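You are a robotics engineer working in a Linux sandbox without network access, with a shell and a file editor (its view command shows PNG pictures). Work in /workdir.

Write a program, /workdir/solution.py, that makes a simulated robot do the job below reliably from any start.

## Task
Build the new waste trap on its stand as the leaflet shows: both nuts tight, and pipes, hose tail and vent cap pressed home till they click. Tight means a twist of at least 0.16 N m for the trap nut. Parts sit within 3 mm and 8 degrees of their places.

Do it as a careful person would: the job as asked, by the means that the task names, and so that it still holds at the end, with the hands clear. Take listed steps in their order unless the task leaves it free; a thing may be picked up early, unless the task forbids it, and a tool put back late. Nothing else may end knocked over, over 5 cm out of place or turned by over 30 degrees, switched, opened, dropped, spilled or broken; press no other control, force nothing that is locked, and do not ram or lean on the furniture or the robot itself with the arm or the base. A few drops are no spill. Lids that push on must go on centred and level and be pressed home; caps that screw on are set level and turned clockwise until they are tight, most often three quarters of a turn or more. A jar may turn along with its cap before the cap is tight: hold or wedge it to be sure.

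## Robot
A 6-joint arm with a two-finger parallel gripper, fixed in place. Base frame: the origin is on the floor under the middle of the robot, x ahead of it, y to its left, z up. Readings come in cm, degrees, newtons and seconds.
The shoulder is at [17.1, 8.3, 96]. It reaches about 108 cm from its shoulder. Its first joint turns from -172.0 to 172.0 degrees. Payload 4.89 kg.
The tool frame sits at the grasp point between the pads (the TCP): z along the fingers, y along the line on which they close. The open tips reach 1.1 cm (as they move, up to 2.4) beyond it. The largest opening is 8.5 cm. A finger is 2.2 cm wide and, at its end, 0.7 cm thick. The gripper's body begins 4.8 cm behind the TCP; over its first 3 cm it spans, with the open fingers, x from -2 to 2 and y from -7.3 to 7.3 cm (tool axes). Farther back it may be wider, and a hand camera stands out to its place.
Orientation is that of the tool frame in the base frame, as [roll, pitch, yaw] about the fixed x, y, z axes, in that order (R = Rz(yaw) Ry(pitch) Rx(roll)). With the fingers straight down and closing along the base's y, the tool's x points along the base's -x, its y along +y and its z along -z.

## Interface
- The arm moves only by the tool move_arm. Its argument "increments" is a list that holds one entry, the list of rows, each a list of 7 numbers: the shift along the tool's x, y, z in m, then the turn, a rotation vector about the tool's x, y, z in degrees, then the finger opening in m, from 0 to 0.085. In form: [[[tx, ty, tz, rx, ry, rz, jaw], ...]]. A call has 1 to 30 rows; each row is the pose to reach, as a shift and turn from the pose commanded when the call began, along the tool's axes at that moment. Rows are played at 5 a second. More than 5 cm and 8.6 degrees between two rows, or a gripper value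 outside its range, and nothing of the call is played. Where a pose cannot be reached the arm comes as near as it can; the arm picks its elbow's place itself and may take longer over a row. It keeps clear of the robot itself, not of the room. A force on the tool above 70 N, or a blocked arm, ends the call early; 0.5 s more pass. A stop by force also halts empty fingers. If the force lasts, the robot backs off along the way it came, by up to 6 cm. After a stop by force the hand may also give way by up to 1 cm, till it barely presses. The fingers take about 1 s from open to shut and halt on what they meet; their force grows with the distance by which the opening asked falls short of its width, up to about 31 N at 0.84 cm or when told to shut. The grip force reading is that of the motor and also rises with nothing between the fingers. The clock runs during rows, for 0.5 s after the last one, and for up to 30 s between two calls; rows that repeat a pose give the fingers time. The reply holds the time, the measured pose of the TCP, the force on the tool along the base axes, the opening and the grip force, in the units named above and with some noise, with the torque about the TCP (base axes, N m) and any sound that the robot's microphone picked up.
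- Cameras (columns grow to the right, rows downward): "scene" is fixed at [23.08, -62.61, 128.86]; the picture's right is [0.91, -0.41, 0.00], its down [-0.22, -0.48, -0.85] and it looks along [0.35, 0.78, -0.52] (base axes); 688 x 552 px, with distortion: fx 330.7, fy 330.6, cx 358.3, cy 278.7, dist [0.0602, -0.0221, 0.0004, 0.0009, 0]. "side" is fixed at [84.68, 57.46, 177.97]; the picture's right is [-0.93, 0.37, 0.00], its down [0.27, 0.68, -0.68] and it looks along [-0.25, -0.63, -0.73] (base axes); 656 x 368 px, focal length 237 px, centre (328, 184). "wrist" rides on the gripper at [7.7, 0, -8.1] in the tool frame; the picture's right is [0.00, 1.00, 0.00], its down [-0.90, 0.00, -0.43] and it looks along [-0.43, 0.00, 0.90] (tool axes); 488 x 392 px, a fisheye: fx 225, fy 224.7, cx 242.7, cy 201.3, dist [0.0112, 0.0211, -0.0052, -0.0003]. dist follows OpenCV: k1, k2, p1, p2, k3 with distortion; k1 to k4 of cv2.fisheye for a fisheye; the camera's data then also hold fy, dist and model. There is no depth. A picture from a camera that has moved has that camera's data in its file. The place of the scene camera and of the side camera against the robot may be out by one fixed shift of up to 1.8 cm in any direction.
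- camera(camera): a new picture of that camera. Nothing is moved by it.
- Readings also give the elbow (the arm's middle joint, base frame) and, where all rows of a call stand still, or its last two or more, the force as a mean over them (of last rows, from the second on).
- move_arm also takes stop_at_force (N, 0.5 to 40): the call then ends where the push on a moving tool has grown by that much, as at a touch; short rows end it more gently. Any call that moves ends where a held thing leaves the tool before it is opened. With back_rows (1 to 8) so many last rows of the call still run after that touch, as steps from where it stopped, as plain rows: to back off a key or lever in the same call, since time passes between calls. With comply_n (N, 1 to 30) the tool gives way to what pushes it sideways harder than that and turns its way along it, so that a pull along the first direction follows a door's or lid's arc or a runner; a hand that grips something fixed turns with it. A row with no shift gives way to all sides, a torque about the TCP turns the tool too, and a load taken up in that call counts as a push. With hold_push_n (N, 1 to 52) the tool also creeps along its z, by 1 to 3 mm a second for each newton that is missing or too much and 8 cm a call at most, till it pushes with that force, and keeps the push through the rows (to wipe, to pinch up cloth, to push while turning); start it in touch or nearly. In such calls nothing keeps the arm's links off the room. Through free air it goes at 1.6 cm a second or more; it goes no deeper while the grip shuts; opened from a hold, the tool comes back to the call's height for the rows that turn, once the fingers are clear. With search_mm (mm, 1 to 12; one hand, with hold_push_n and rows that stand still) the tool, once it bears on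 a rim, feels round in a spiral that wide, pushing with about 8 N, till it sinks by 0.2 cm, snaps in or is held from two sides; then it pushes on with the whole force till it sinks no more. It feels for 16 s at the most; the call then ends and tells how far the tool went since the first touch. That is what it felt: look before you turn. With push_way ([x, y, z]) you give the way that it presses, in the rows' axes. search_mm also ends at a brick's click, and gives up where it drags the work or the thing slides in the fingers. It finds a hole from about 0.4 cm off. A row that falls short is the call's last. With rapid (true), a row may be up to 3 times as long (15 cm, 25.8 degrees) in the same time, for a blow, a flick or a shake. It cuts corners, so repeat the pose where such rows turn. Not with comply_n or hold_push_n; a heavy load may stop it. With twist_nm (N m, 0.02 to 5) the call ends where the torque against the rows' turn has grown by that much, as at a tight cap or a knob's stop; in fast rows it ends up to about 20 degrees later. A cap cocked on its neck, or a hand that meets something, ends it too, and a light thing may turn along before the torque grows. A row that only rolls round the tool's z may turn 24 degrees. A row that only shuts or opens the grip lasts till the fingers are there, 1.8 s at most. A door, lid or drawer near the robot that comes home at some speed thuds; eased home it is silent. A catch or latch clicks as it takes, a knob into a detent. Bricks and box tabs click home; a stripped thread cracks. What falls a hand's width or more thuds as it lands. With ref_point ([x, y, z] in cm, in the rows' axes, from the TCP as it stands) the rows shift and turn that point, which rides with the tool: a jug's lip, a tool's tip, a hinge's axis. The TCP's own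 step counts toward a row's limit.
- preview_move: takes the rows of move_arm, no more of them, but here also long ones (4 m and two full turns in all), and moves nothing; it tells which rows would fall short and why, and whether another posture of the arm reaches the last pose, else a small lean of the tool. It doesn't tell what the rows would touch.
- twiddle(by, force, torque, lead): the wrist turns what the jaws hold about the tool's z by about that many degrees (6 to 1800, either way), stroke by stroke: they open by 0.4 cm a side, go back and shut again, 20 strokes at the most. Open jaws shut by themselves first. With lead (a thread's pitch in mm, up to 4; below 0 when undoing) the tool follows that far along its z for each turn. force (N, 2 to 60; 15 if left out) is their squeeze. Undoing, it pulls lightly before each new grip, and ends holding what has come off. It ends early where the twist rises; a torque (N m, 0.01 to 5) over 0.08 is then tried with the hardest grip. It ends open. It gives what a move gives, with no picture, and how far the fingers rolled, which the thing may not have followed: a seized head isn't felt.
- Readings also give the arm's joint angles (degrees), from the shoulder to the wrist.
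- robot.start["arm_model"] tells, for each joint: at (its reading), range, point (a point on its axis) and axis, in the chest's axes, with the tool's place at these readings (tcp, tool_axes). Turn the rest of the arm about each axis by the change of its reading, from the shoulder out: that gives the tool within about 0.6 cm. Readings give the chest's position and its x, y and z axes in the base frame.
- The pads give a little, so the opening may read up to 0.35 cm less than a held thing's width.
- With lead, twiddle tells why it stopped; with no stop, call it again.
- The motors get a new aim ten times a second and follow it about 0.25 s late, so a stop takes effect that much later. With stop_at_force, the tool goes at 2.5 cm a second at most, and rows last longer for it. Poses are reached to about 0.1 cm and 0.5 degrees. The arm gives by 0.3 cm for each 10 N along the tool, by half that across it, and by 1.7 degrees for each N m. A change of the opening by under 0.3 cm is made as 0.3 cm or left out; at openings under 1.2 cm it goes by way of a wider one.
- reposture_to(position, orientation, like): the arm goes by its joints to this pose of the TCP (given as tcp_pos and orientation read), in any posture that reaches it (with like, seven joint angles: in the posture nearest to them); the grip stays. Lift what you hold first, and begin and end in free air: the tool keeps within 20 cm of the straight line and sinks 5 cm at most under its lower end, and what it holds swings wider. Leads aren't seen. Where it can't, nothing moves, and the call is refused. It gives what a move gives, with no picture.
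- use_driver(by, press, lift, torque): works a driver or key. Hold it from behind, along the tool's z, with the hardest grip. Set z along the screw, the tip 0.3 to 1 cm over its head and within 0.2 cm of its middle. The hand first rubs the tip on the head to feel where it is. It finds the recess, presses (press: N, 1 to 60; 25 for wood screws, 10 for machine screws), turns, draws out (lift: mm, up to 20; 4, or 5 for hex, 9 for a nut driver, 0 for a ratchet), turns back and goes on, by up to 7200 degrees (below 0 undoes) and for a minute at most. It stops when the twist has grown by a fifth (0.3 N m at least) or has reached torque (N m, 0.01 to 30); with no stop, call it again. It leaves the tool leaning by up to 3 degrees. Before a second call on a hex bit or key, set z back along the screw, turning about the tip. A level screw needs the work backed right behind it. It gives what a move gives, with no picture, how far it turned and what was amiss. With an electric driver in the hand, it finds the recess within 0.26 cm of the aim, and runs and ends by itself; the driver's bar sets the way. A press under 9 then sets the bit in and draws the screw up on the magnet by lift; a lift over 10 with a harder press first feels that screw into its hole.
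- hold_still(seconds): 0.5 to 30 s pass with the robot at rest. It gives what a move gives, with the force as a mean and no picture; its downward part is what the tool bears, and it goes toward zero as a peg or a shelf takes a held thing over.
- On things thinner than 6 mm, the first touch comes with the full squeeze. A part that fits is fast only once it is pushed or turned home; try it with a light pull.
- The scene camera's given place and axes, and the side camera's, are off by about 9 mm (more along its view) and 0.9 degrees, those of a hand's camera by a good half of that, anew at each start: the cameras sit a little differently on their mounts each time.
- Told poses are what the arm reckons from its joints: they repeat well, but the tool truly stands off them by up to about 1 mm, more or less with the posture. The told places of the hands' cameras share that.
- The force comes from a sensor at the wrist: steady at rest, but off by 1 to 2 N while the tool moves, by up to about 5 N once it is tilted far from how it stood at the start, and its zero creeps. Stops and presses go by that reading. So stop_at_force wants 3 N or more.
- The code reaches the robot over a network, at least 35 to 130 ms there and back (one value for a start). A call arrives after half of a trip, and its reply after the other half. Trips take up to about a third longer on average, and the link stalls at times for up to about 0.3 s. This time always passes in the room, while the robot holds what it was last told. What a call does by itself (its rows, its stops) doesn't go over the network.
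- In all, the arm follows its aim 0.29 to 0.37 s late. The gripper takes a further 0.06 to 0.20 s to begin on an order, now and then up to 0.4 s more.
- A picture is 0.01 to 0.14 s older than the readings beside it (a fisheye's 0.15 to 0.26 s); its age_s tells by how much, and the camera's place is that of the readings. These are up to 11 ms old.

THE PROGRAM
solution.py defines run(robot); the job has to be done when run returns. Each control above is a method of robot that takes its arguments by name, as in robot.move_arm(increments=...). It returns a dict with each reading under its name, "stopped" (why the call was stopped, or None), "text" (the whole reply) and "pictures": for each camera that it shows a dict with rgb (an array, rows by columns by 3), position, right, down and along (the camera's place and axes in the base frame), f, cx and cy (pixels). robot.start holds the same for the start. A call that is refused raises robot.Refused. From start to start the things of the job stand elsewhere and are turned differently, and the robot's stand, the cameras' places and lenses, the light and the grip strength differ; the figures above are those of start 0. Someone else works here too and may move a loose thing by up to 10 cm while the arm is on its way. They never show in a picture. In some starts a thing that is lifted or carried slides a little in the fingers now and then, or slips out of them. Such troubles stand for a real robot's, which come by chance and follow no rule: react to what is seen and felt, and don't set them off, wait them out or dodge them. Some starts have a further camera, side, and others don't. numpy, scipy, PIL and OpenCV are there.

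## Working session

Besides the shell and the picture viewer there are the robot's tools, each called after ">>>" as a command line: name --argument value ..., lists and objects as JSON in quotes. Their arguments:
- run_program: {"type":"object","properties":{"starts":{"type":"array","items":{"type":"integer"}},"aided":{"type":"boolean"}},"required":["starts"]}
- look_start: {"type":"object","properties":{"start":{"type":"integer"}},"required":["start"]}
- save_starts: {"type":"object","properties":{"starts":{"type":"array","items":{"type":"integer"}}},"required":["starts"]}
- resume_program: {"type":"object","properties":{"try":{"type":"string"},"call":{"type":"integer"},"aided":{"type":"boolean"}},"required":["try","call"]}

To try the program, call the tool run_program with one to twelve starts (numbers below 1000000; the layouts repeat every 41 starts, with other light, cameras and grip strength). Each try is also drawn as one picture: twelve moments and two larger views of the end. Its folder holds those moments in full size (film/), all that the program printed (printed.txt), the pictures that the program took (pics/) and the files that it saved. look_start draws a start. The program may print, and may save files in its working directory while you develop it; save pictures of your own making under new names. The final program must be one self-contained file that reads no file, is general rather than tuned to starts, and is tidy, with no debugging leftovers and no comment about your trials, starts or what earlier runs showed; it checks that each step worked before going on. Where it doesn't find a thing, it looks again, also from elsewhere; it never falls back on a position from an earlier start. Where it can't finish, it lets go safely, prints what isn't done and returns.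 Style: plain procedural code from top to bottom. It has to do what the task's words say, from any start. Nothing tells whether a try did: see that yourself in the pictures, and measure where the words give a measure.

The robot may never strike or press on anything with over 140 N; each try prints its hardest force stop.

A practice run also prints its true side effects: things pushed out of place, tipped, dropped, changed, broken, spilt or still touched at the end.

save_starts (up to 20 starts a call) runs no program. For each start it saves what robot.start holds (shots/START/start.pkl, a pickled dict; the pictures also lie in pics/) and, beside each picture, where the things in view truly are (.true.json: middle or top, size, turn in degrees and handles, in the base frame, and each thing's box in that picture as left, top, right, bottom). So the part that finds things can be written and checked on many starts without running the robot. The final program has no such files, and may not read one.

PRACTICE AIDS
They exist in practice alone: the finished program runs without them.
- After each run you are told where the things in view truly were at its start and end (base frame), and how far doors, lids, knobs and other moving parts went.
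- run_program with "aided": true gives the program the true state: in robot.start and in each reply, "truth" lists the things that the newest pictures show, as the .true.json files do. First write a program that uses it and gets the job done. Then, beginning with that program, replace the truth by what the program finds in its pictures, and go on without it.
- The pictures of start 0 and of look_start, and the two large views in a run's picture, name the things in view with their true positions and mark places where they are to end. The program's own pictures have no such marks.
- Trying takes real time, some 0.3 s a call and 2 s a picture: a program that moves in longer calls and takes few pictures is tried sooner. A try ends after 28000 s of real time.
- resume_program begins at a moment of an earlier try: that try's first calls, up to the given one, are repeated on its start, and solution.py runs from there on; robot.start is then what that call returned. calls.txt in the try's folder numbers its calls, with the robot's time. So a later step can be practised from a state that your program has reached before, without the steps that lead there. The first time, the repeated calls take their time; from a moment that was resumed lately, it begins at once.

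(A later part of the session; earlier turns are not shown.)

>>> run_program --starts '[234,235,236,237,238,239,240,208,241,242,243,244]' --aided false

```text
start 234: the program ran to its end; ended at 1214 s after 646 calls; force stops 0; side effects: none; picture: runs/029_start234/film.png
truly, at the start (base frame, cm): red seal middle [68.1, 5.6, 76.5], turned -90.0 degrees; red seal middle [68.1, -3.6, 76.5], turned -90.0 degrees; waste gasket middle [68.1, 24.5, 76.5], turned -90.0 degrees; waste bowl middle [65.9, 33.2, 77.4], turned -94.0 degrees; basket strainer middle [76.0, 18.8, 77.0], turned 122.0 degrees; blue check valve middle [84.2, -12.4, 76.4], turned -59.0 degrees; yellow vent float middle [77.3, -13.3, 76.3], turned 31.0 degrees; trap nut middle [65.9, 16.3, 76.1], turned 11.0 degrees; trap nut middle [63.7, -19.6, 76.1], turned -168.0 degrees; inlet pipe middle [83.7, 22.5, 76.8], turned 119.0 degrees; hose tail middle [72.0, -37.7, 76.5], turned 149.0 degrees; outlet tee middle [61.4, 2.1, 76.5], turned 1.0 degrees; vent cap middle [89.5, -33.8, 76.6], turned 88.0 degrees; teal work board middle [77.6, 1.0, 76.2], turned -90.0 degrees; trap bend stand middle [83.1, 1.0, 80.6], turned -90.0 degrees
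truly, at the end (base frame, cm): red seal middle [83.2, 5.7, 86.1], turned -89.0 degrees; red seal middle [83.1, -3.5, 86.1], turned -90.0 degrees; waste gasket middle [83.2, 5.6, 92.3], turned -89.0 degrees; waste bowl middle [83.2, 5.6, 92.8], turned -94.0 degrees; basket strainer middle [83.2, 5.6, 94.9], turned 121.0 degrees; trap nut middle [83.2, 5.6, 86.0], turned 23.0 degrees; trap nut middle [83.1, -3.6, 86.0], turned -161.0 degrees; inlet pipe middle [83.2, 8.0, 87.6], turned -91.0 degrees; hose tail middle [83.2, 11.8, 92.6], turned -61.0 degrees; outlet tee middle [83.2, -5.1, 88.6], turned -89.0 degrees; vent cap middle [83.1, -3.6, 94.1], turned 88.0 degrees; trap bend stand middle [83.2, 1.0, 80.6], turned -90.0 degrees; teal work board middle [77.6, 1.0, 76.2], turned -90.0 degrees
Trying again: the check valve has been moved.
The trap is built.

start 235: the program ran to its end; ended at 1232 s after 607 calls; force stops 0; side effects: none; picture: runs/029_start235/film.png
truly, at the start (base frame, cm): red seal middle [58.1, 10.6, 76.5], turned -90.0 degrees; red seal middle [58.1, 1.4, 76.5], turned -90.0 degrees; waste gasket middle [58.1, 29.5, 76.5], turned -90.0 degrees; waste bowl middle [80.2, 41.3, 77.4], turned 123.0 degrees; basket strainer middle [62.2, 41.2, 77.0], turned -37.0 degrees; blue check valve middle [64.9, -19.0, 76.4], turned -153.0 degrees; yellow vent float middle [85.8, -13.7, 75.0], turned 89.0 degrees; trap nut middle [61.4, 21.8, 76.1], turned 115.0 degrees; trap nut middle [52.4, -17.1, 75.9], turned -29.0 degrees; inlet pipe middle [74.6, 25.5, 79.4], turned -90.0 degrees; hose tail middle [68.7, -13.2, 76.5], turned 76.0 degrees; outlet tee middle [69.1, -26.0, 77.1], turned -179.0 degrees; vent cap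 middle [83.7, -28.2, 76.1], turned 143.0 degrees
truly, at the end (base frame, cm): red seal middle [73.1, 10.7, 86.1], turned -88.0 degrees; waste gasket middle [73.0, 10.8, 92.3], turned -90.0 degrees; waste bowl middle [73.1, 10.7, 92.8], turned 123.0 degrees; basket strainer middle [73.1, 10.7, 94.9], turned -37.0 degrees; trap nut middle [73.0, 10.7, 86.0], turned 121.0 degrees; trap nut middle [73.0, 1.5, 86.0], turned -14.0 degrees; inlet pipe middle [73.1, 13.0, 87.6], turned -91.0 degrees; hose tail middle [73.2, 16.9, 92.6], turned -35.0 degrees; outlet tee middle [73.0, -0.1, 88.6], turned -90.0 degrees; vent cap middle [73.0, 1.5, 94.1], turned 162.0 degrees; trap bend stand middle [73.0, 6.1, 80.6], turned -90.0 degrees; teal work board middle [67.6, 6.0, 76.2], turned -90.0 degrees
The trap is built.

start 236: the program ran to its end; ended at 1037 s after 574 calls; force stops 0; side effects: none; picture: runs/029_start236/film.png
truly, at the start (base frame, cm): red seal middle [53.1, 5.6, 76.5], turned -90.0 degrees; red seal middle [53.1, -3.6, 76.5], turned -90.0 degrees; waste gasket middle [53.1, 24.5, 76.5], turned -90.0 degrees; waste bowl middle [68.6, 34.5, 77.4], turned -90.0 degrees; basket strainer middle [61.3, 18.3, 77.0], turned 144.0 degrees; blue check valve middle [51.4, -16.7, 76.4], turned 134.0 degrees; yellow vent float middle [52.3, -36.6, 76.3], turned -140.0 degrees; trap nut middle [53.5, 33.6, 76.1], turned -134.0 degrees; trap nut middle [60.7, -28.8, 76.1], turned -126.0 degrees; inlet pipe middle [77.3, 28.3, 76.5], turned -83.0 degrees; hose tail middle [76.8, -28.4, 76.5], turned 3.0 degrees; outlet tee middle [50.6, -27.9, 77.1], turned 171.0 degrees; vent cap middle [73.9, -34.9, 76.6], turned 165.0 degrees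; trap bend stand middle [68.1, 1.0, 80.6], turned -90.0 degrees; teal work board middle [62.6, 1.0, 76.2], turned -90.0 degrees
truly, at the end (base frame, cm): waste gasket middle [68.1, 5.6, 92.3], turned -87.0 degrees; waste bowl middle [68.1, 5.6, 92.8], turned -92.0 degrees; basket strainer middle [68.0, 5.6, 94.9], turned 144.0 degrees; trap nut middle [68.1, 5.6, 86.0], turned -125.0 degrees; trap nut middle [68.1, -3.6, 86.0], turned -119.0 degrees; inlet pipe middle [68.0, 8.0, 87.6], turned -89.0 degrees; hose tail middle [68.0, 11.8, 92.6], turned -82.0 degrees; outlet tee middle [68.1, -5.1, 88.6], turned -91.0 degrees; vent cap middle [68.1, -3.6, 94.1], turned 165.0 degrees; trap bend stand middle [68.1, 1.0, 80.6], turned -90.0 degrees; teal work board middle [62.6, 1.0, 76.2], turned -90.0 degrees
The trap is built.

start 237: the program ran to its end; ended at 1273 s after 641 calls; force stops 0; side effects: none; picture: runs/029_start237/film.png
truly, at the start (base frame, cm): red seal middle [58.1, 10.6, 76.5], turned -90.0 degrees; red seal middle [58.1, 1.4, 76.5], turned -90.0 degrees; waste gasket middle [58.1, 29.5, 76.5], turned -90.0 degrees; waste bowl middle [86.9, 37.1, 76.5], turned 77.0 degrees; basket strainer middle [55.0, 37.9, 77.0], turned -6.0 degrees; blue check valve middle [62.7, 11.6, 76.4], turned 7.0 degrees; yellow vent float middle [85.7, -16.9, 75.0], turned -98.0 degrees; trap nut middle [67.1, 30.6, 76.1], turned -13.0 degrees; trap nut middle [53.3, -10.7, 76.1], turned -89.0 degrees; inlet pipe middle [77.0, 24.5, 76.8], turned 96.0 degrees; hose tail middle [64.4, -17.5, 76.5], turned -155.0 degrees; outlet tee middle [67.5, -27.2, 77.1], turned 177.0 degrees; vent cap middle [55.8, -22.0, 76.6], turned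 -7.0 degrees; teal work board middle [67.6, 6.0, 76.2], turned -90.0 degrees
truly, at the end (base frame, cm): red seal middle [73.1, 10.7, 86.1], turned -89.0 degrees; red seal middle [73.1, 1.5, 86.1], turned -91.0 degrees; waste gasket middle [73.1, 10.7, 92.3], turned -90.0 degrees; waste bowl middle [73.1, 10.6, 92.8], turned -167.0 degrees; basket strainer middle [73.1, 10.7, 94.9], turned -7.0 degrees; blue check valve middle [73.1, 16.9, 91.1], turned 7.0 degrees; yellow vent float middle [73.1, 1.5, 93.7], turned -87.0 degrees; trap nut middle [73.1, 10.7, 86.0], turned -8.0 degrees; trap nut middle [73.1, 1.5, 86.0], turned -81.0 degrees; inlet pipe middle [73.1, 13.0, 87.6], turned -90.0 degrees; hose tail middle [73.1, 16.9, 92.6], turned -48.0 degrees; outlet tee middle [73.1, -0.1, 88.6], turned -90.0 degrees; vent cap middle [73.1, 1.5, 94.1], turned -7.0 degrees; trap bend stand middle [73.1, 6.1, 80.6], turned -90.0 degrees; teal work board middle [67.6, 6.0, 76.2], turned -90.0 degrees
Trying again: the fingers did not close on the nut as they should.
Trying again: the inlet pipe slipped out of the fingers.
The trap is built.

start 238: the program ran to its end; ended at 1188 s after 630 calls; force stops 0; side effects: none; picture: runs/029_start238/film.png
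truly, at the start (base frame, cm): red seal middle [68.1, 15.6, 76.5], turned -90.0 degrees; red seal middle [68.1, 6.4, 76.5], turned -90.0 degrees; waste gasket middle [68.1, 34.5, 76.5], turned -90.0 degrees; waste bowl middle [91.5, 43.4, 77.4], turned 28.0 degrees; basket strainer middle [79.3, 42.4, 77.0], turned -125.0 degrees; blue check valve middle [75.8, -13.6, 76.4], turned -62.0 degrees; yellow vent float middle [72.2, -13.3, 76.3], turned 51.0 degrees; trap nut middle [62.5, 26.9, 76.0], turned 82.0 degrees; trap nut middle [64.0, -10.4, 76.1], turned 53.0 degrees; inlet pipe middle [82.5, 30.1, 76.8], turned -157.0 degrees; hose tail middle [79.2, -27.1, 76.5], turned 154.0 degrees; outlet tee middle [85.6, -18.6, 77.1], turned 112.0 degrees; vent cap middle [68.6, -26.3, 76.6], turned 43.0 degrees
truly, at the end (base frame, cm): red seal middle [83.1, 15.6, 86.1], turned -90.0 degrees; red seal middle [83.1, 6.4, 86.1], turned -88.0 degrees; waste gasket middle [83.1, 15.6, 92.3], turned -92.0 degrees; waste bowl middle [83.1, 15.6, 92.8], turned 28.0 degrees; basket strainer middle [83.0, 15.6, 94.9], turned -124.0 degrees; trap nut middle [83.1, 15.6, 86.0], turned 50.0 degrees; trap nut middle [83.1, 6.4, 86.0], turned 62.0 degrees; inlet pipe middle [83.1, 17.9, 87.6], turned -90.0 degrees; hose tail middle [83.1, 21.8, 92.6], turned -61.0 degrees; outlet tee middle [83.1, 4.9, 88.6], turned -91.0 degrees; vent cap middle [83.1, 6.4, 94.2], turned 43.0 degrees; trap bend stand middle [83.1, 11.0, 80.6], turned -90.0 degrees; teal work board middle [77.6, 11.0, 76.2], turned -90.0 degrees
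Trying again: the strainer slipped out of the fingers.
The trap is built.

start 239: the program ran to its end; ended at 1092 s after 565 calls; force stops 0; side effects: none; picture: runs/029_start239/film.png
truly, at the start (base frame, cm): red seal middle [53.1, 0.6, 76.5], turned -90.0 degrees; red seal middle [53.1, -8.6, 76.5], turned -90.0 degrees; waste gasket middle [53.1, 19.5, 76.5], turned -90.0 degrees; waste bowl middle [72.8, 27.5, 77.4], turned -119.0 degrees; basket strainer middle [51.3, 27.5, 77.0], turned 64.0 degrees; blue check valve middle [75.8, -24.5, 76.4], turned 76.0 degrees; yellow vent float middle [55.0, -29.4, 76.3], turned -139.0 degrees; trap nut middle [49.7, 10.0, 76.1], turned 119.0 degrees; trap nut middle [51.5, -41.5, 76.1], turned -27.0 degrees; inlet pipe middle [68.5, 15.2, 76.8], turned 176.0 degrees; hose tail middle [58.0, -20.6, 76.5], turned 85.0 degrees; outlet tee middle [66.9, -35.7, 77.1], turned 91.0 degrees; vent cap middle [80.5, -32.9, 75.7], turned -99.0 degrees
truly, at the end (base frame, cm): waste gasket middle [68.1, 0.5, 92.3], turned -92.0 degrees; waste bowl middle [68.1, 0.6, 92.8], turned -118.0 degrees; basket strainer middle [68.1, 0.5, 94.9], turned 63.0 degrees; trap nut middle [68.1, 0.6, 86.0], turned 125.0 degrees; trap nut middle [68.1, -8.6, 86.0], turned -20.0 degrees; inlet pipe middle [68.1, 3.0, 87.6], turned -91.0 degrees; hose tail middle [68.2, 6.8, 92.6], turned -63.0 degrees; outlet tee middle [68.1, -10.1, 88.6], turned -90.0 degrees; vent cap middle [68.1, -8.6, 94.1], turned 47.0 degrees; trap bend stand middle [68.1, -4.0, 80.6], turned -90.0 degrees; teal work board middle [62.6, -4.0, 76.2], turned -90.0 degrees
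The trap is built.

start 240: the program ran to its end; ended at 1219 s after 626 calls; force stops 0; side effects: none; picture: runs/029_start240/film.png
truly, at the start (base frame, cm): red seal middle [68.1, 20.6, 76.5], turned -90.0 degrees; red seal middle [68.1, 11.4, 76.5], turned -90.0 degrees; waste gasket middle [68.1, 39.5, 76.5], turned -90.0 degrees; waste bowl middle [87.6, 49.8, 77.4], turned -96.0 degrees; basket strainer middle [66.2, 47.6, 77.0], turned 97.0 degrees; blue check valve middle [88.4, -24.5, 76.4], turned -107.0 degrees; yellow vent float middle [71.7, -5.3, 76.3], turned -116.0 degrees; trap nut middle [63.5, 27.7, 76.1], turned 170.0 degrees; trap nut middle [90.3, -15.3, 76.1], turned -88.0 degrees; inlet pipe middle [86.2, 33.9, 76.8], turned 80.0 degrees; hose tail middle [76.5, -1.5, 76.5], turned -112.0 degrees; outlet tee middle [68.3, -14.8, 77.1], turned 168.0 degrees; vent cap middle [77.4, -17.2, 76.6], turned 149.0 degrees; trap bend stand middle [83.1, 16.0, 80.6], turned -90.0 degrees; teal work board middle [77.6, 16.0, 76.2], turned -90.0 degrees
truly, at the end (base frame, cm): red seal middle [83.1, 20.7, 86.1], turned -90.0 degrees; red seal middle [83.1, 11.4, 86.1], turned -89.0 degrees; waste gasket middle [83.1, 20.6, 92.3], turned -90.0 degrees; waste bowl middle [83.1, 20.6, 92.8], turned -87.0 degrees; basket strainer middle [83.1, 20.7, 94.9], turned 97.0 degrees; blue check valve middle [83.2, 26.8, 91.1], turned -108.0 degrees; yellow vent float middle [83.1, 11.4, 93.7], turned -117.0 degrees; trap nut middle [83.1, 20.6, 86.0], turned 178.0 degrees; trap nut middle [83.1, 11.4, 86.0], turned -81.0 degrees; inlet pipe middle [83.1, 23.0, 87.6], turned -91.0 degrees; hose tail middle [83.2, 26.8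, 92.6], turned 137.0 degrees; outlet tee middle [83.1, 9.9, 88.6], turned -88.0 degrees; vent cap middle [83.1, 11.4, 94.1], turned 149.0 degrees; trap bend stand middle [83.1, 16.0, 80.6], turned -90.0 degrees; teal work board middle [77.6, 16.0, 76.2], turned -90.0 degrees
Trying again: the fingers did not close on the bowl as they should.
The trap is built.

start 208: the program ran to its end; ended at 1125 s after 604 calls; force stops 0; side effects: none; picture: runs/029_start208/film.png
truly, at the start (base frame, cm): red seal middle [68.1, 10.6, 76.5], turned -90.0 degrees; red seal middle [68.1, 1.4, 76.5], turned -90.0 degrees; waste gasket middle [68.1, 29.5, 76.5], turned -90.0 degrees; waste bowl middle [88.1, 38.6, 77.4], turned 137.0 degrees; basket strainer middle [76.6, 34.0, 77.0], turned 80.0 degrees; blue check valve middle [68.8, -7.2, 76.4], turned 73.0 degrees; yellow vent float middle [88.0, -10.4, 76.3], turned 143.0 degrees; trap nut middle [68.8, 19.6, 76.1], turned -95.0 degrees; trap nut middle [89.7, -16.5, 76.1], turned 171.0 degrees; inlet pipe middle [86.6, 24.0, 76.8], turned 69.0 degrees; hose tail middle [77.4, -8.5, 76.5], turned -92.0 degrees; outlet tee middle [65.9, -24.5, 77.1], turned -113.0 degrees; vent cap middle [84.2, -32.9, 76.6], turned 143.0 degrees
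truly, at the end (base frame, cm): red seal middle [83.1, 10.7, 86.1], turned -89.0 degrees; red seal middle [83.1, 1.5, 86.1], turned -92.0 degrees; waste gasket middle [83.0, 10.7, 92.3], turned -90.0 degrees; waste bowl middle [83.1, 10.7, 92.8], turned 136.0 degrees; basket strainer middle [83.1, 10.6, 94.9], turned 80.0 degrees; trap nut middle [83.1, 10.7, 86.0], turned -87.0 degrees; trap nut middle [83.1, 1.5, 86.0], turned 177.0 degrees; inlet pipe middle [83.1, 13.1, 87.6], turned -90.0 degrees; hose tail middle [83.1, 16.9, 92.6], turned 93.0 degrees; outlet tee middle [83.1, 0.0, 88.6], turned -89.0 degrees; vent cap middle [83.1, 1.5, 94.1], turned 143.0 degrees; trap bend stand middle [83.1, 6.1, 80.6], turned -90.0 degrees; teal work board middle [77.6, 6.1, 76.2], turned -90.0 degrees
Trying again: a pose is out of reach.
The trap is built.

start 241: the program ran to its end; ended at 1275 s after 636 calls; force stops 0; side effects: none; picture: runs/029_start241/film.png
truly, at the start (base frame, cm): red seal middle [68.1, 5.6, 76.5], turned -90.0 degrees; red seal middle [68.1, -3.6, 76.5], turned -90.0 degrees; waste gasket middle [68.1, 24.5, 76.5], turned -90.0 degrees; waste bowl middle [95.7, 32.5, 76.5], turned -152.0 degrees; basket strainer middle [73.9, 33.6, 77.0], turned -84.0 degrees; blue check valve middle [80.0, -29.0, 76.4], turned 139.0 degrees; yellow vent float middle [87.6, -12.2, 76.3], turned -136.0 degrees; trap nut middle [63.4, 16.5, 76.1], turned 147.0 degrees; trap nut middle [62.4, -11.3, 75.9], turned -9.0 degrees; inlet pipe middle [84.6, 20.5, 79.4], turned -90.0 degrees; hose tail middle [84.9, -26.3, 76.5], turned 93.0 degrees; outlet tee middle [72.8, -21.2, 77.1], turned 134.0 degrees; vent cap middle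 [82.1, -37.8, 76.6], turned 72.0 degrees
truly, at the end (base frame, cm): red seal middle [83.1, 5.6, 86.1], turned -90.0 degrees; red seal middle [83.1, -3.6, 86.1], turned -90.0 degrees; waste gasket middle [83.1, 5.6, 92.3], turned -90.0 degrees; waste bowl middle [83.1, 5.6, 92.8], turned -140.0 degrees; basket strainer middle [83.2, 5.6, 94.9], turned -84.0 degrees; trap nut middle [83.1, 5.6, 86.0], turned 154.0 degrees; trap nut middle [83.1, -3.6, 86.0], turned 34.0 degrees; inlet pipe middle [83.1, 7.9, 87.6], turned -90.0 degrees; hose tail middle [83.1, 11.8, 92.6], turned -61.0 degrees; outlet tee middle [83.1, -5.2, 88.6], turned -91.0 degrees; vent cap middle [83.1, -3.6, 94.1], turned -40.0 degrees; trap bend stand middle [83.1, 1.0, 80.6], turned -90.0 degrees; teal work board middle [77.6, 1.0, 76.2], turned -90.0 degrees
Trying again: the vent cap slipped out of the fingers.
The trap is built.

start 242: the program ran to its end; ended at 1466 s after 715 calls; force stops 0; side effects: none; picture: runs/029_start242/film.png
truly, at the start (base frame, cm): red seal middle [68.1, 5.6, 76.5], turned -90.0 degrees; red seal middle [68.1, -3.6, 76.5], turned -90.0 degrees; waste gasket middle [68.1, 24.5, 76.5], turned -90.0 degrees; waste bowl middle [83.6, 34.5, 77.4], turned -90.0 degrees; basket strainer middle [68.4, 33.1, 77.0], turned -145.0 degrees; blue check valve middle [87.4, -27.1, 76.4], turned 11.0 degrees; yellow vent float middle [74.7, 3.0, 76.3], turned -92.0 degrees; trap nut middle [68.1, 15.3, 76.1], turned -90.0 degrees; trap nut middle [65.0, -12.4, 76.1], turned 24.0 degrees; inlet pipe middle [87.2, 21.4, 76.8], turned 81.0 degrees; hose tail middle [61.7, -35.4, 75.9], turned -151.0 degrees; outlet tee middle [78.5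, -16.2, 77.1], turned 169.0 degrees; vent cap middle [93.5, -27.6, 76.1], turned 55.0 degrees
truly, at the end (base frame, cm): red seal middle [83.1, 5.6, 86.1], turned -95.0 degrees; red seal middle [83.1, -3.6, 86.1], turned -88.0 degrees; waste gasket middle [83.1, 5.5, 92.3], turned -91.0 degrees; waste bowl middle [83.1, 5.6, 92.8], turned -90.0 degrees; basket strainer middle [83.2, 5.6, 94.9], turned -145.0 degrees; blue check valve middle [83.2, 11.8, 91.1], turned 12.0 degrees; yellow vent float middle [83.1, -3.6, 93.7], turned -86.0 degrees; trap nut middle [83.1, 5.6, 86.0], turned -77.0 degrees; trap nut middle [83.1, -3.6, 86.0], turned 16.0 degrees; inlet pipe middle [83.2, 7.9, 87.6], turned -91.0 degrees; hose tail middle [83.2, 11.8, 92.6], turned 122.0 degrees; outlet tee middle [83.1, -5.2, 88.6], turned -90.0 degrees; vent cap middle [83.1, -3.6, 94.1], turned 158.0 degrees; trap bend stand middle [83.1, 1.0, 80.6], turned -90.0 degrees; teal work board middle [77.6, 1.0, 76.2], turned -90.0 degrees
Trying again: the fingers did not close on the nut as they should.
Trying again: the outlet tee slipped out of the fingers.
Trying again: the vent cap slipped out of the fingers.
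The trap is built.

start 243: the program ran to its end; ended at 1763 s after 672 calls; force stops 0; side effects: none; picture: runs/029_start243/film.png
truly, at the start (base frame, cm): red seal middle [68.1, 5.6, 76.5], turned -90.0 degrees; red seal middle [68.1, -3.6, 76.5], turned -90.0 degrees; waste gasket middle [68.1, 24.5, 76.5], turned -90.0 degrees; waste bowl middle [79.7, 32.5, 77.4], turned 111.0 degrees; basket strainer middle [66.6, 35.0, 77.0], turned -132.0 degrees; blue check valve middle [88.4, -31.1, 76.4], turned 11.0 degrees; yellow vent float middle [73.3, -2.8, 76.3], turned -76.0 degrees; trap nut middle [69.6, 16.6, 76.1], turned -60.0 degrees; trap nut middle [63.9, -15.9, 76.1], turned 28.0 degrees; inlet pipe middle [81.2, 20.2, 76.8], turned 169.0 degrees; hose tail middle [79.5, -18.1, 76.5], turned 57.0 degrees; outlet tee middle [65.7, -34.0, 77.1], turned 96.0 degrees; vent cap middle [75.6, -35.6, 76.6], turned -116.0 degrees
truly, at the end (base frame, cm): red seal middle [83.7, 5.7, 86.5], turned -83.0 degrees; red seal middle [82.9, 5.8, 87.1], turned -94.0 degrees; waste gasket middle [68.1, 24.5, 76.5], turned -90.0 degrees; waste bowl middle [79.7, 32.5, 77.4], turned 111.0 degrees; basket strainer middle [66.6, 35.0, 77.0], turned -132.0 degrees; yellow vent float middle [73.3, -2.8, 76.3], turned -76.0 degrees; trap nut middle [69.6, 16.6, 76.1], turned -60.0 degrees; trap nut middle [63.9, -15.9, 76.1], turned 28.0 degrees; inlet pipe middle [75.5, -27.1, 76.8], turned -179.0 degrees; hose tail middle [79.8, -18.3, 76.6], turned -32.0 degrees; outlet tee middle [65.8, -34.0, 77.1], turned 96.0 degrees; vent cap middle [75.6, -35.6, 76.6], turned -116.0 degrees; trap bend stand middle [83.1, 1.0, 80.6], turned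 -90.0 degrees
Trying again: the seal slipped out of the fingers.
Trying again: the seal does not go into its place.
Trying again: the seal slipped out of the fingers.
Trying again: no seal can be found.
Trying again: no seal can be found.
Trying again: no seal can be found.
Trying again: no seal can be found.
Stopped: too many tries have failed. Not done: inlet seal, outlet seal, inlet nut, outlet nut, inlet pipe, outlet tee, check valve, vent float, hose tail, vent cap, gasket, bowl, strainer.

start 244: the program ran to its end; ended at 1289 s after 646 calls; force stops 0; side effects: none; picture: runs/029_start244/film.png
truly, at the start (base frame, cm): red seal middle [68.1, 20.6, 76.5], turned -90.0 degrees; red seal middle [68.1, 11.4, 76.5], turned -90.0 degrees; waste gasket middle [68.1, 39.5, 76.5], turned -90.0 degrees; waste bowl middle [97.3, 48.9, 76.5], turned -33.0 degrees; basket strainer middle [74.8, 44.0, 77.0], turned 2.0 degrees; blue check valve middle [65.5, -18.5, 76.4], turned 161.0 degrees; yellow vent float middle [95.2, -0.4, 75.0], turned 94.0 degrees; trap nut middle [63.5, 31.9, 76.1], turned -107.0 degrees; trap nut middle [91.8, -19.7, 76.1], turned 42.0 degrees; inlet pipe middle [90.2, 36.7, 76.6], turned -40.0 degrees; hose tail middle [76.4, -0.7, 76.5], turned 13.0 degrees; outlet tee middle [71.3, -10.6, 77.1], turned -50.0 degrees; vent cap middle [84.4, -12.5, 76.6], turned -171.0 degrees
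truly, at the end (base frame, cm): red seal middle [83.1, 20.7, 86.1], turned -89.0 degrees; red seal middle [83.1, 11.4, 86.1], turned -90.0 degrees; waste gasket middle [83.1, 20.6, 92.3], turned -90.0 degrees; waste bowl middle [83.1, 20.6, 92.8], turned 56.0 degrees; basket strainer middle [83.1, 20.6, 94.9], turned 2.0 degrees; yellow vent float middle [83.0, 11.5, 93.7], turned -36.0 degrees; trap nut middle [83.1, 20.6, 86.0], turned -101.0 degrees; trap nut middle [83.1, 11.4, 86.0], turned 44.0 degrees; inlet pipe middle [83.0, 23.0, 87.6], turned -88.0 degrees; hose tail middle [82.9, 26.8, 92.6], turned 178.0 degrees; outlet tee middle [83.1, 9.9, 88.6], turned -91.0 degrees; vent cap middle [83.1, 11.4, 94.1], turned -171.0 degrees; trap bend stand middle [83.1, 16.0, 80.6], turned -90.0 degrees; teal work board middle [77.6, 16.0, 76.2], turned -90.0 degrees
The trap is built.
```

View /workdir/runs/029_start243/film.png

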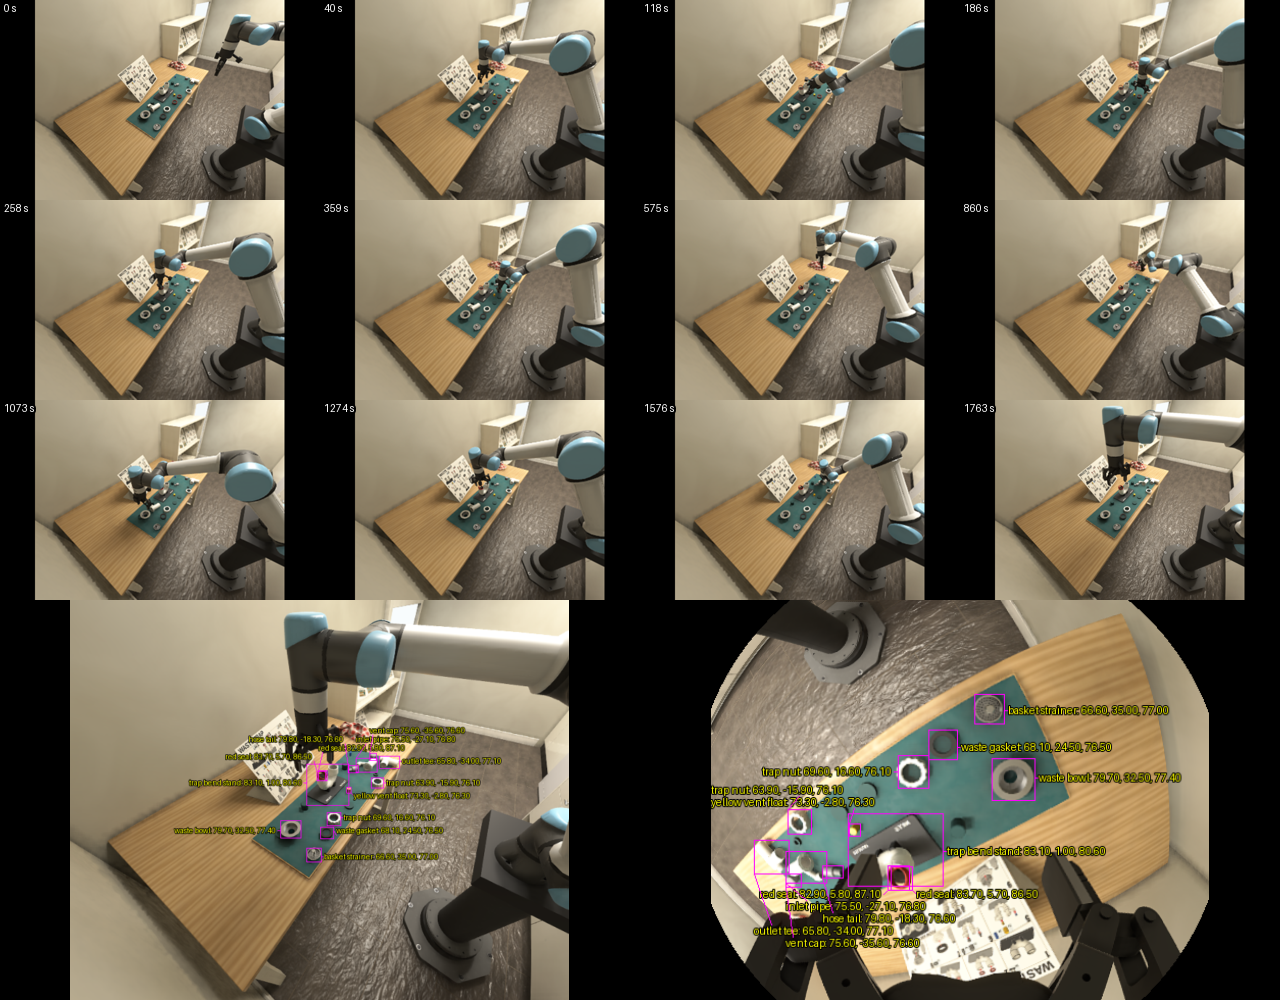

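```bash
cd /workdir && cp solution.py /tmp/final029.py && ls runs/029_start243 && ls runs/029_start243/pics | wc -l && head -c 1500 runs/029_start243/calls.txt; cat dev/tail.py
```

```text
calls.txt
film
film.png
pics
printed.txt
solution.py
486
1 2.8 s move_arm
2 2.8 s camera
3 6.8 s move_arm
4 6.9 s camera
5 10.6 s move_arm
6 10.7 s camera
7 13.3 s move_arm
8 13.3 s camera
9 16.7 s move_arm
10 16.8 s camera
11 19.8 s move_arm
12 19.8 s camera
13 23.6 s move_arm
14 23.6 s camera
15 27.4 s move_arm
16 27.5 s camera
17 30.1 s move_arm
18 30.1 s camera
19 33.1 s move_arm
20 33.2 s camera
21 37.1 s move_arm
22 37.2 s camera
23 40.1 s move_arm
24 40.2 s camera
25 44.8 s move_arm
26 44.8 s camera
27 51.6 s move_arm
28 53.2 s move_arm
29 53.2 s camera
30 56.2 s move_arm
31 56.2 s camera
32 78.0 s move_arm
33 79.8 s move_arm
34 79.9 s camera
35 84.4 s move_arm
36 84.5 s camera
37 89.0 s move_arm
38 89.1 s camera
39 90.3 s move_arm
40 93.0 s move_arm
41 95.0 s move_arm
42 97.1 s move_arm
43 97.2 s camera
44 98.5 s move_arm
45 100.3 s move_arm
46 101.8 s hold_still
47 104.0 s move_arm
48 107.0 s move_arm
49 108.5 s move_arm
50 111.1 s move_arm
51 111.1 s camera
52 112.2 s move_arm
53 117.5 s move_arm
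54 119.1 s move_arm
55 119.1 s camera
56 120.2 s move_arm
57 123.3 s move_arm
58 123.4 s camera
59 125.8 s move_arm
60 125.9 s camera
61 130.2 s move_arm
62 130.3 s camera
63 134.9 s move_arm
64 134.9 s camera
65 136.7 s move_arm
66 136.8 s camera
67 141.3 s move_arm
68 141.4 s camera
69 146.0 s move_arm
70 146.0 s camera
71 162.3 s move_arm
72 162.3 s camera
73 169.1 s move_arm
74 170.5 s move_arm
75 170.6 s camera
76 173.9 s move_arm
77 174.0 s camera
78 178.0 s move_arm
79 178.0 s camera
80 181.2 s move_arm
81 181.2 s camera
8# NOTES (keep up to date; context gets compacted)


import pickle, time, os
np.set_printoptions(precision=2, suppress=True, linewidth=200)
D = SimpleNamespace(n=0, calls=0, truth=[], t=0, t0=time.time(), quiet=False)
TRUE={'seal':'red seal','nut':'trap nut','inlet pipe':'inlet pipe','outlet tee':'outlet tee','check valve':'blue check valve','vent float':'yellow vent float','hose tail':'hose tail','vent cap':'vent cap','gasket':'waste gasket','bowl':'waste bowl','strainer':'basket strainer','stand':'trap bend stand','board':'teal work board','leaflet':'waste trap leaflet'}
def dfmt(v):
    if isinstance(v, (float, np.floating)): return '%.2f' % v
    if isinstance(v, tuple): return '(' + ' '.join(dfmt(x) for x in v) + ')'
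    return str(v)
def dlog(*a):
    if not D.quiet:
        with open('log.txt', 'a') as f: f.write('%5.0f v%d ' % (D.t, D.n) + ' '.join(dfmt(x) for x in a) + '\n')
def dreply(r):
    D.calls += 1; D.t = r['time']
    extra = [l for l in r['text'].split('\n') if l.startswith('heard') or l.startswith('the tool went') or 'short' in l[:60]]
    if r.get('stopped') or extra: dlog('    >', str(r.get('stopped'))[:110], *[e[:150] for e in extra], job.pose[0], job.force)
def dview(r):
    if 'heard' in r['text']: dlog('    > camera', r['text'][-60:])
    D.calls += 1; D.n += 1; D.truth = r.get('truth') or []
    p = r['pictures']['wrist']
    pickle.dump(dict(pictures={'wrist': {**p, 'rgb': cv2.imencode('.png', p['rgb'])[1]}}, tool=job.pose, width=job.width, truth=D.truth, cam=job.camera_error,
                     things=[(t.name, t.pose) for t in surroundings()]), open('v%03d.pkl' % D.n, 'wb'))
def dtruth(part):
    m = middle_of(part); ts = [t for t in D.truth if t['name'] == TRUE[part.name]]
    if not ts: return ''
    t = min(ts, key=lambda t: np.linalg.norm(m - t['centre']))
    return 'ERR %s tilt %s yaw %s' % (m - t['centre'], t['tilt'], t['yaw'])
def dpart(tag, p):
    dlog(tag, p.name, middle_of(p), 'tilt %.1f' % angle_between(p.pose[1][:, 2], Z), 'sh', getattr(p, 'share', -1), 'n', getattr(p, 'seen', -1), 'm %.0f' % getattr(p, 'merit', -1), dtruth(p))
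def dheld(part, best):
    dlog('  held', (middle_of(best) - middle_of(part)) @ job.pose[1], rotvec_of(best.pose[1] @ part.pose[1].T) @ job.pose[1], 'sh', best.share, 'n', best.seen, dtruth(best))
def dplan(tag, pl):
    if pl is None: return dlog(tag, None)
    a, b = compose(pl.pose, pl.grasp), compose(pl.goal, pl.grasp)
    dlog(tag, pl.cost, 'lean %.0f/%.0f' % (angle_between(a[1][:, 2], -Z), angle_between(b[1][:, 2], -Z)), pl.widths, 'tcp', pl.grasp[0], 'cam el %.0f' % (90 - angle_between(pl.grasp[1] @ CAMERA, Z)))
def dstep(step):
    dlog('=====', step.title, 'call', D.calls - 1, 'real %.0f' % (time.time() - D.t0))
    for t in job.built: t.step = t.step and [s.title for s in STEPS].index(t.step.title) + 1
    pickle.dump(({k: v for k, v in vars(job).items() if k not in ('robot', 'bare_bench')}, D.n, D.calls), open('state%d.pkl' % (D.calls - 1), 'wb'))
    for t in job.built: t.step = t.step and STEPS[t.step - 1]
def dresume(robot):
    if 'arm_model' in robot.start or not os.path.exists('/workdir/resume.pkl'): return False
    state, D.n, D.calls = pickle.load(open('/workdir/resume.pkl', 'rb')); vars(job).update(state); job.stand_spot = getattr(job, 'stand_spot', job.stand.pose[0])
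    for t in surroundings(): t.kind = KINDS[t.name]
    for t in job.built: t.step = t.step and STEPS[t.step - 1]
    try: build()
    except Trouble as e: print('STOP', e)
    return True
```

```bash
cd /workdir && ls runs/029_start243/pics | grep png | head -110 | tr '\n' ' '; sed -n 81,260p runs/029_start243/calls.txt | awk '{printf "%s:%s%s ", $1,$2,substr($4,1,1)}'; cat dev/mont.py; cat dev/load.py
```

```text
000_scene.png 000_side.png 000_wrist.png 002_wrist.png 005_wrist.png 007_wrist.png 010_wrist.png 012_wrist.png 015_wrist.png 017_wrist.png 020_wrist.png 022_wrist.png 025_wrist.png 027_wrist.png 030_wrist.png 032_wrist.png 036_wrist.png 038_wrist.png 042_wrist.png 045_wrist.png 047_wrist.png 054_wrist.png 064_wrist.png 069_wrist.png 072_wrist.png 075_wrist.png 077_wrist.png 080_wrist.png 082_wrist.png 084_wrist.png 087_wrist.png 090_wrist.png 093_wrist.png 096_wrist.png 098_wrist.png 100_wrist.png 103_wrist.png 105_wrist.png 111_wrist.png 114_wrist.png 116_wrist.png 153_wrist.png 186_wrist.png 229_wrist.png 231_wrist.png 235_wrist.png 238_wrist.png 240_wrist.png 242_wrist.png 245_wrist.png 248_wrist.png 250_wrist.png 255_wrist.png 258_wrist.png 260_wrist.png 268_wrist.png 272_wrist.png 276_wrist.png 278_wrist.png 280_wrist.png 282_wrist.png 284_wrist.png 286_wrist.png 288_wrist.png 291_wrist.png 294_wrist.png 296_wrist.png 298_wrist.png 301_wrist.png 304_wrist.png 307_wrist.png 310_wrist.png 312_wrist.png 314_wrist.png 316_wrist.png 318_wrist.png 320_wrist.png 323_wrist.png 325_wrist.png 328_wrist.png 330_wrist.png 333_wrist.png 337_wrist.png 339_wrist.png 341_wrist.png 343_wrist.png 345_wrist.png 347_wrist.png 349_wrist.png 352_wrist.png 354_wrist.png 356_wrist.png 358_wrist.png 360_wrist.png 362_wrist.png 366_wrist.png 368_wrist.png 371_wrist.png 373_wrist.png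 375_wrist.png 377_wrist.png 381_wrist.png 384_wrist.png 386_wrist.png 388_wrist.png 391_wrist.png 393_wrist.png 397_wrist.png 399_wrist.png 401_wrist.png 81:181.2c 82:185.8m 83:185.8c 84:191.4m 85:191.5c 86:192.7m 87:195.4m 88:197.2m 89:199.3m 90:199.4c 91:200.7m 92:203.1m 93:203.1c 94:205.3m 95:205.3c 96:206.7m 97:208.2m 98:210.0m 99:211.7m 100:213.5m 101:214.8m 102:216.2m 103:217.5m 104:219.3m 105:220.7m 106:222.0m 107:223.4m 108:225.2m 109:227.0m 110:228.3m 111:229.7m 112:231.5m 113:233.3m 114:234.6m 115:236.0m 116:237.9m 117:239.6m 118:241.0m 119:242.3m 120:244.2m 121:245.9m 122:247.3m 123:248.6m 124:250.4m 125:252.2m 126:253.5m 127:255.1m 128:255.1c 129:256.6m 130:258.1m 131:259.9m 132:261.3m 133:262.6m 134:264.4m 135:266.2m 136:267.6m 137:268.9m 138:270.9m 139:272.7m 140:274.0m 141:275.4m 142:277.0m 143:278.8m 144:280.1m 145:281.5m 146:283.3m 147:285.1m 148:286.4m 149:287.8m 150:289.7m 151:291.4m 152:292.8m 153:294.1m 154:295.9m 155:297.6m 156:299.0m 157:300.5m 158:300.6c 159:302.0m 160:303.6m 161:305.4m 162:307.1m 163:308.5m 164:309.8m 165:311.5m 166:313.2m 167:314.6m 168:315.9m 169:318.1m 170:319.9m 171:321.3m 172:322.7m 173:324.3m 174:326.1m 175:327.4m 176:328.8m 177:330.7m 178:332.4m 179:333.8m 180:335.1m 181:337.1m 182:338.9m 183:340.2m 184:341.6m 185:343.0m 186:344.7m 187:346.1m 188:348.1m 189:350.4m 190:352.1m 191:358.9m 192:360.7m 193:362.4m 194:364.2m 195:365.9m 196:368.2m 197:368.3c 198:372.8m 199:372.9c 200:379.7m 201:381.2m 202:381.3c 203:382.8m 204:385.0m 205:385.0c 206:389.6m 207:389.7c 208:394.2m 209:394.3c 210:396.1m 211:397.8m 212:397.9c 213:402.4m 214:402.5c 215:408.9m 216:409.0c 217:410.2m 218:412.9m 219:414.9m 220:417.1m 221:417.1c 222:418.6m 223:421.0m 224:421.0c 225:423.2m 226:423.3c 227:424.9m 228:426.5h 229:428.5m 230:433.1m 231:434.7m 232:437.2m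 233:437.3c 234:438.4m 235:443.7m 236:445.3m 237:445.3c 238:446.3m 239:449.5m 240:449.5c 241:451.9m 242:451.9c 243:456.3m 244:456.4c 245:461.0m 246:461.0c 247:462.8m 248:462.8c 249:467.4m 250:467.4c 251:472.0m 252:472.1c 253:486.4m 254:486.4c 255:493.2m 256:494.6m 257:494.6c 258:498.0m 259:498.1c 260:502.0m import sys,cv2,numpy as np
# usage: mont.py out cols scale [crop x0,y0,x1,y1|-] files...
out,cols,sc,crop=sys.argv[1],int(sys.argv[2]),float(sys.argv[3]),sys.argv[4]
ims=[]
for f in sys.argv[5:]:
    im=cv2.imread(f)
    if im is None: continue
    if crop!='-':
        x0,y0,x1,y1=map(int,crop.split(',')); im=im[y0:y1,x0:x1]
    im=cv2.resize(im,None,fx=sc,fy=sc,interpolation=cv2.INTER_CUBIC if sc>1 else cv2.INTER_AREA)
    cv2.putText(im,f.split('/')[-1][:-4],(3,12),0,0.42,(0,255,255),1); ims.append(im)
h=max(i.shape[0] for i in ims); w=max(i.shape[1] for i in ims)
ims=[cv2.copyMakeBorder(i,0,h-i.shape[0],0,w-i.shape[1],0) for i in ims]
while len(ims)%cols: ims.append(np.zeros_like(ims[0]))
cv2.imwrite(out,np.vstack([np.hstack(ims[i:i+cols]) for i in range(0,len(ims),cols)]))
import glob,pickle,sys,time
for _f in sorted(glob.glob('/workdir/src/*.py')): exec(compile(open(_f).read(),_f,'exec'))
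exec(open('/workdir/dev/tail.py').read()); D.quiet=True
measure_arm(pickle.load(open('/workdir/shots/0/start.pkl','rb')))
np.set_printoptions(precision=2,suppress=True,linewidth=160)
def save(f,im): cv2.imwrite(f,np.clip(im,0,255).astype(np.uint8)[:,:,::-1] if im.ndim==3 else im)
def rpose(r): return np.array(r['tcp_pos'],float),Rotation.from_euler('xyz',r['orientation'],degrees=True).as_matrix()
def loadview(f):
    q=pickle.load(open(f,'rb')); p=q['pictures']['wrist']
    if 'reading' in q and 'tcp_pos' in q['reading']: v=view_of(p,rpose(q['reading']),q['reading']['grip_width'])
    else:
        v=view_of(p,None,8.5); v.tool=compose(v.told,invert((np.array([7.7,0,-8.1]),np.array([[0,1,0],[-.9,0,-.43],[-.43,0,.9]]).T)))
    v.truth=q.get('truth'); return v
def thing(name,pose): return SimpleNamespace(name=name,kind=KINDS.get(name),pose=pose)
def draw(view,things,k=2,others=(),centre=None,half=None,size=None):
    im=np.clip(view.rgb,0,255).astype(np.uint8)
    if centre is not None:
        c=project(view,np.array(centre)); k=size/(2*half*225/np.linalg.norm(camera_of(view)[0]-centre)); M=np.array([[k,0,size/2-k*c[0]],[0,k,size/2-k*c[1]]]); sh=(size,size)
    else: M=np.array([[k,0,(k-1)/2],[0,k,(k-1)/2]]); sh=(int(im.shape[1]*k),int(im.shape[0]*k))
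    im=cv2.warpAffine(im,M,sh,flags=cv2.INTER_CUBIC)
    for t in things:
        P,a,o=expected_edges(t,view,solid_of(x for x in list(things)+list(others) if x is not t and x.name!='board'))
        if len(P):
            for q,s in zip(project(view,P)@M[:,:2].T+M[:,2],o): cv2.circle(im,(int(q[0]*16),int(q[1]*16)),14,(255,0,255) if s else (0,90,255),-1,cv2.LINE_AA,4)
    return im
def grid(ims,cols):
    ims=list(ims)
    while len(ims)%cols: ims.append(ims[0]*0)
    return np.vstack([np.hstack(ims[i:i+cols]) for i in range(0,len(ims),cols)])
SURVEYS=(1,2,4,7,12,13,24,26,28,31,37,40)
TRUE={'seal':'red seal','nut':'trap nut','inlet pipe':'inlet pipe','outlet tee':'outlet tee','check valve':'blue check valve','vent float':'yellow vent float','hose tail':'hose tail','vent cap':'vent cap','gasket':'waste gasket','bowl':'waste bowl','strainer':'basket strainer','stand':'trap bend stand','board':'teal work board','leaflet':'waste trap leaflet'}
def survey_views(s): return [loadview(f'/workdir/runs/010_start{s}/v_{k}.pkl') for k in range(10)]
def truths(vs):
    out={}
    for v in vs:
        for t in v.truth: out[(t['name'],)+((round(t['centre'][1]/3),) if t['name'] in('red seal','trap nut') else ())]=t
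    return list(out.values())
PARTS=['seal','seal','nut','nut','inlet pipe','outlet tee','check valve','vent float','hose tail','vent cap','gasket','bowl','strainer']
def setup(s):
    cal=pickle.load(open('/tmp/cal.pkl','rb')); vs=survey_views(s); job.camera_error=cal[s][0]
    job.board,job.stand=[new_thing(n,p) for n,p in zip(('board','stand'),cal[s][1:])]; job.board.pose[0][2]=job.stand.pose[0][2]-STAND_HEIGHT; job.leaflet=find_leaflet(vs); return vs
def err(p,T):
    m=middle_of(p); t=min((t for t in T if t['name']==TRUE[p.name]),key=lambda t:np.linalg.norm(m-t['centre']))
    tilt=angle_between(p.pose[1][:,2],Z); dt=tilt-t['tilt']
    if p.kind.even: dt=min(dt,180-tilt-t['tilt'],key=abs)
    return m-t['centre']+Z*.12,dt,t

def lv(run,n):
    q=pickle.load(open(f'/workdir/runs/{run}/v{n:03d}.pkl','rb')); p=q['pictures']['wrist']; p['rgb']=cv2.imdecode(p['rgb'],1)
    v=view_of(p,q['tool'],q['width']); v.truth=q['truth']; v.things=[new_thing(*t) for t in q['things']]; job.camera_error=q['cam']; return v
def lstate(run,k):
    vars(job).update(pickle.load(open(f'/workdir/runs/{run}/state{k}.pkl','rb'))[0])
    for t in surroundings(): t.kind=KINDS[t.name]; t.step=getattr(t,'step',None)
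    for t in job.built: t.step = t.step and STEPS[t.step - 1]
job.misses=[]; job.held=None; job.bare_bench=[]; job.tints=[(-0.39, -0.03), (0.22, -0.42)]
```

```bash
cd /workdir/runs/029_start243/pics && python3 /workdir/dev/mont.py /tmp/m1.png 4 0.8 - 045_wrist.png 047_wrist.png 054_wrist.png 064_wrist.png 069_wrist.png 072_wrist.png 075_wrist.png 077_wrist.png 080_wrist.png 082_wrist.png 084_wrist.png 087_wrist.png 090_wrist.png 093_wrist.png 096_wrist.png 098_wrist.png; python3 /workdir/dev/mont.py /tmp/m2.png 4 0.8 - 100_wrist.png 103_wrist.png 105_wrist.png 111_wrist.png 114_wrist.png 116_wrist.png 153_wrist.png 186_wrist.png 229_wrist.png 231_wrist.png 235_wrist.png 238_wrist.png 240_wrist.png 242_wrist.png 245_wrist.png 248_wrist.png
```

```text
(no output)
```

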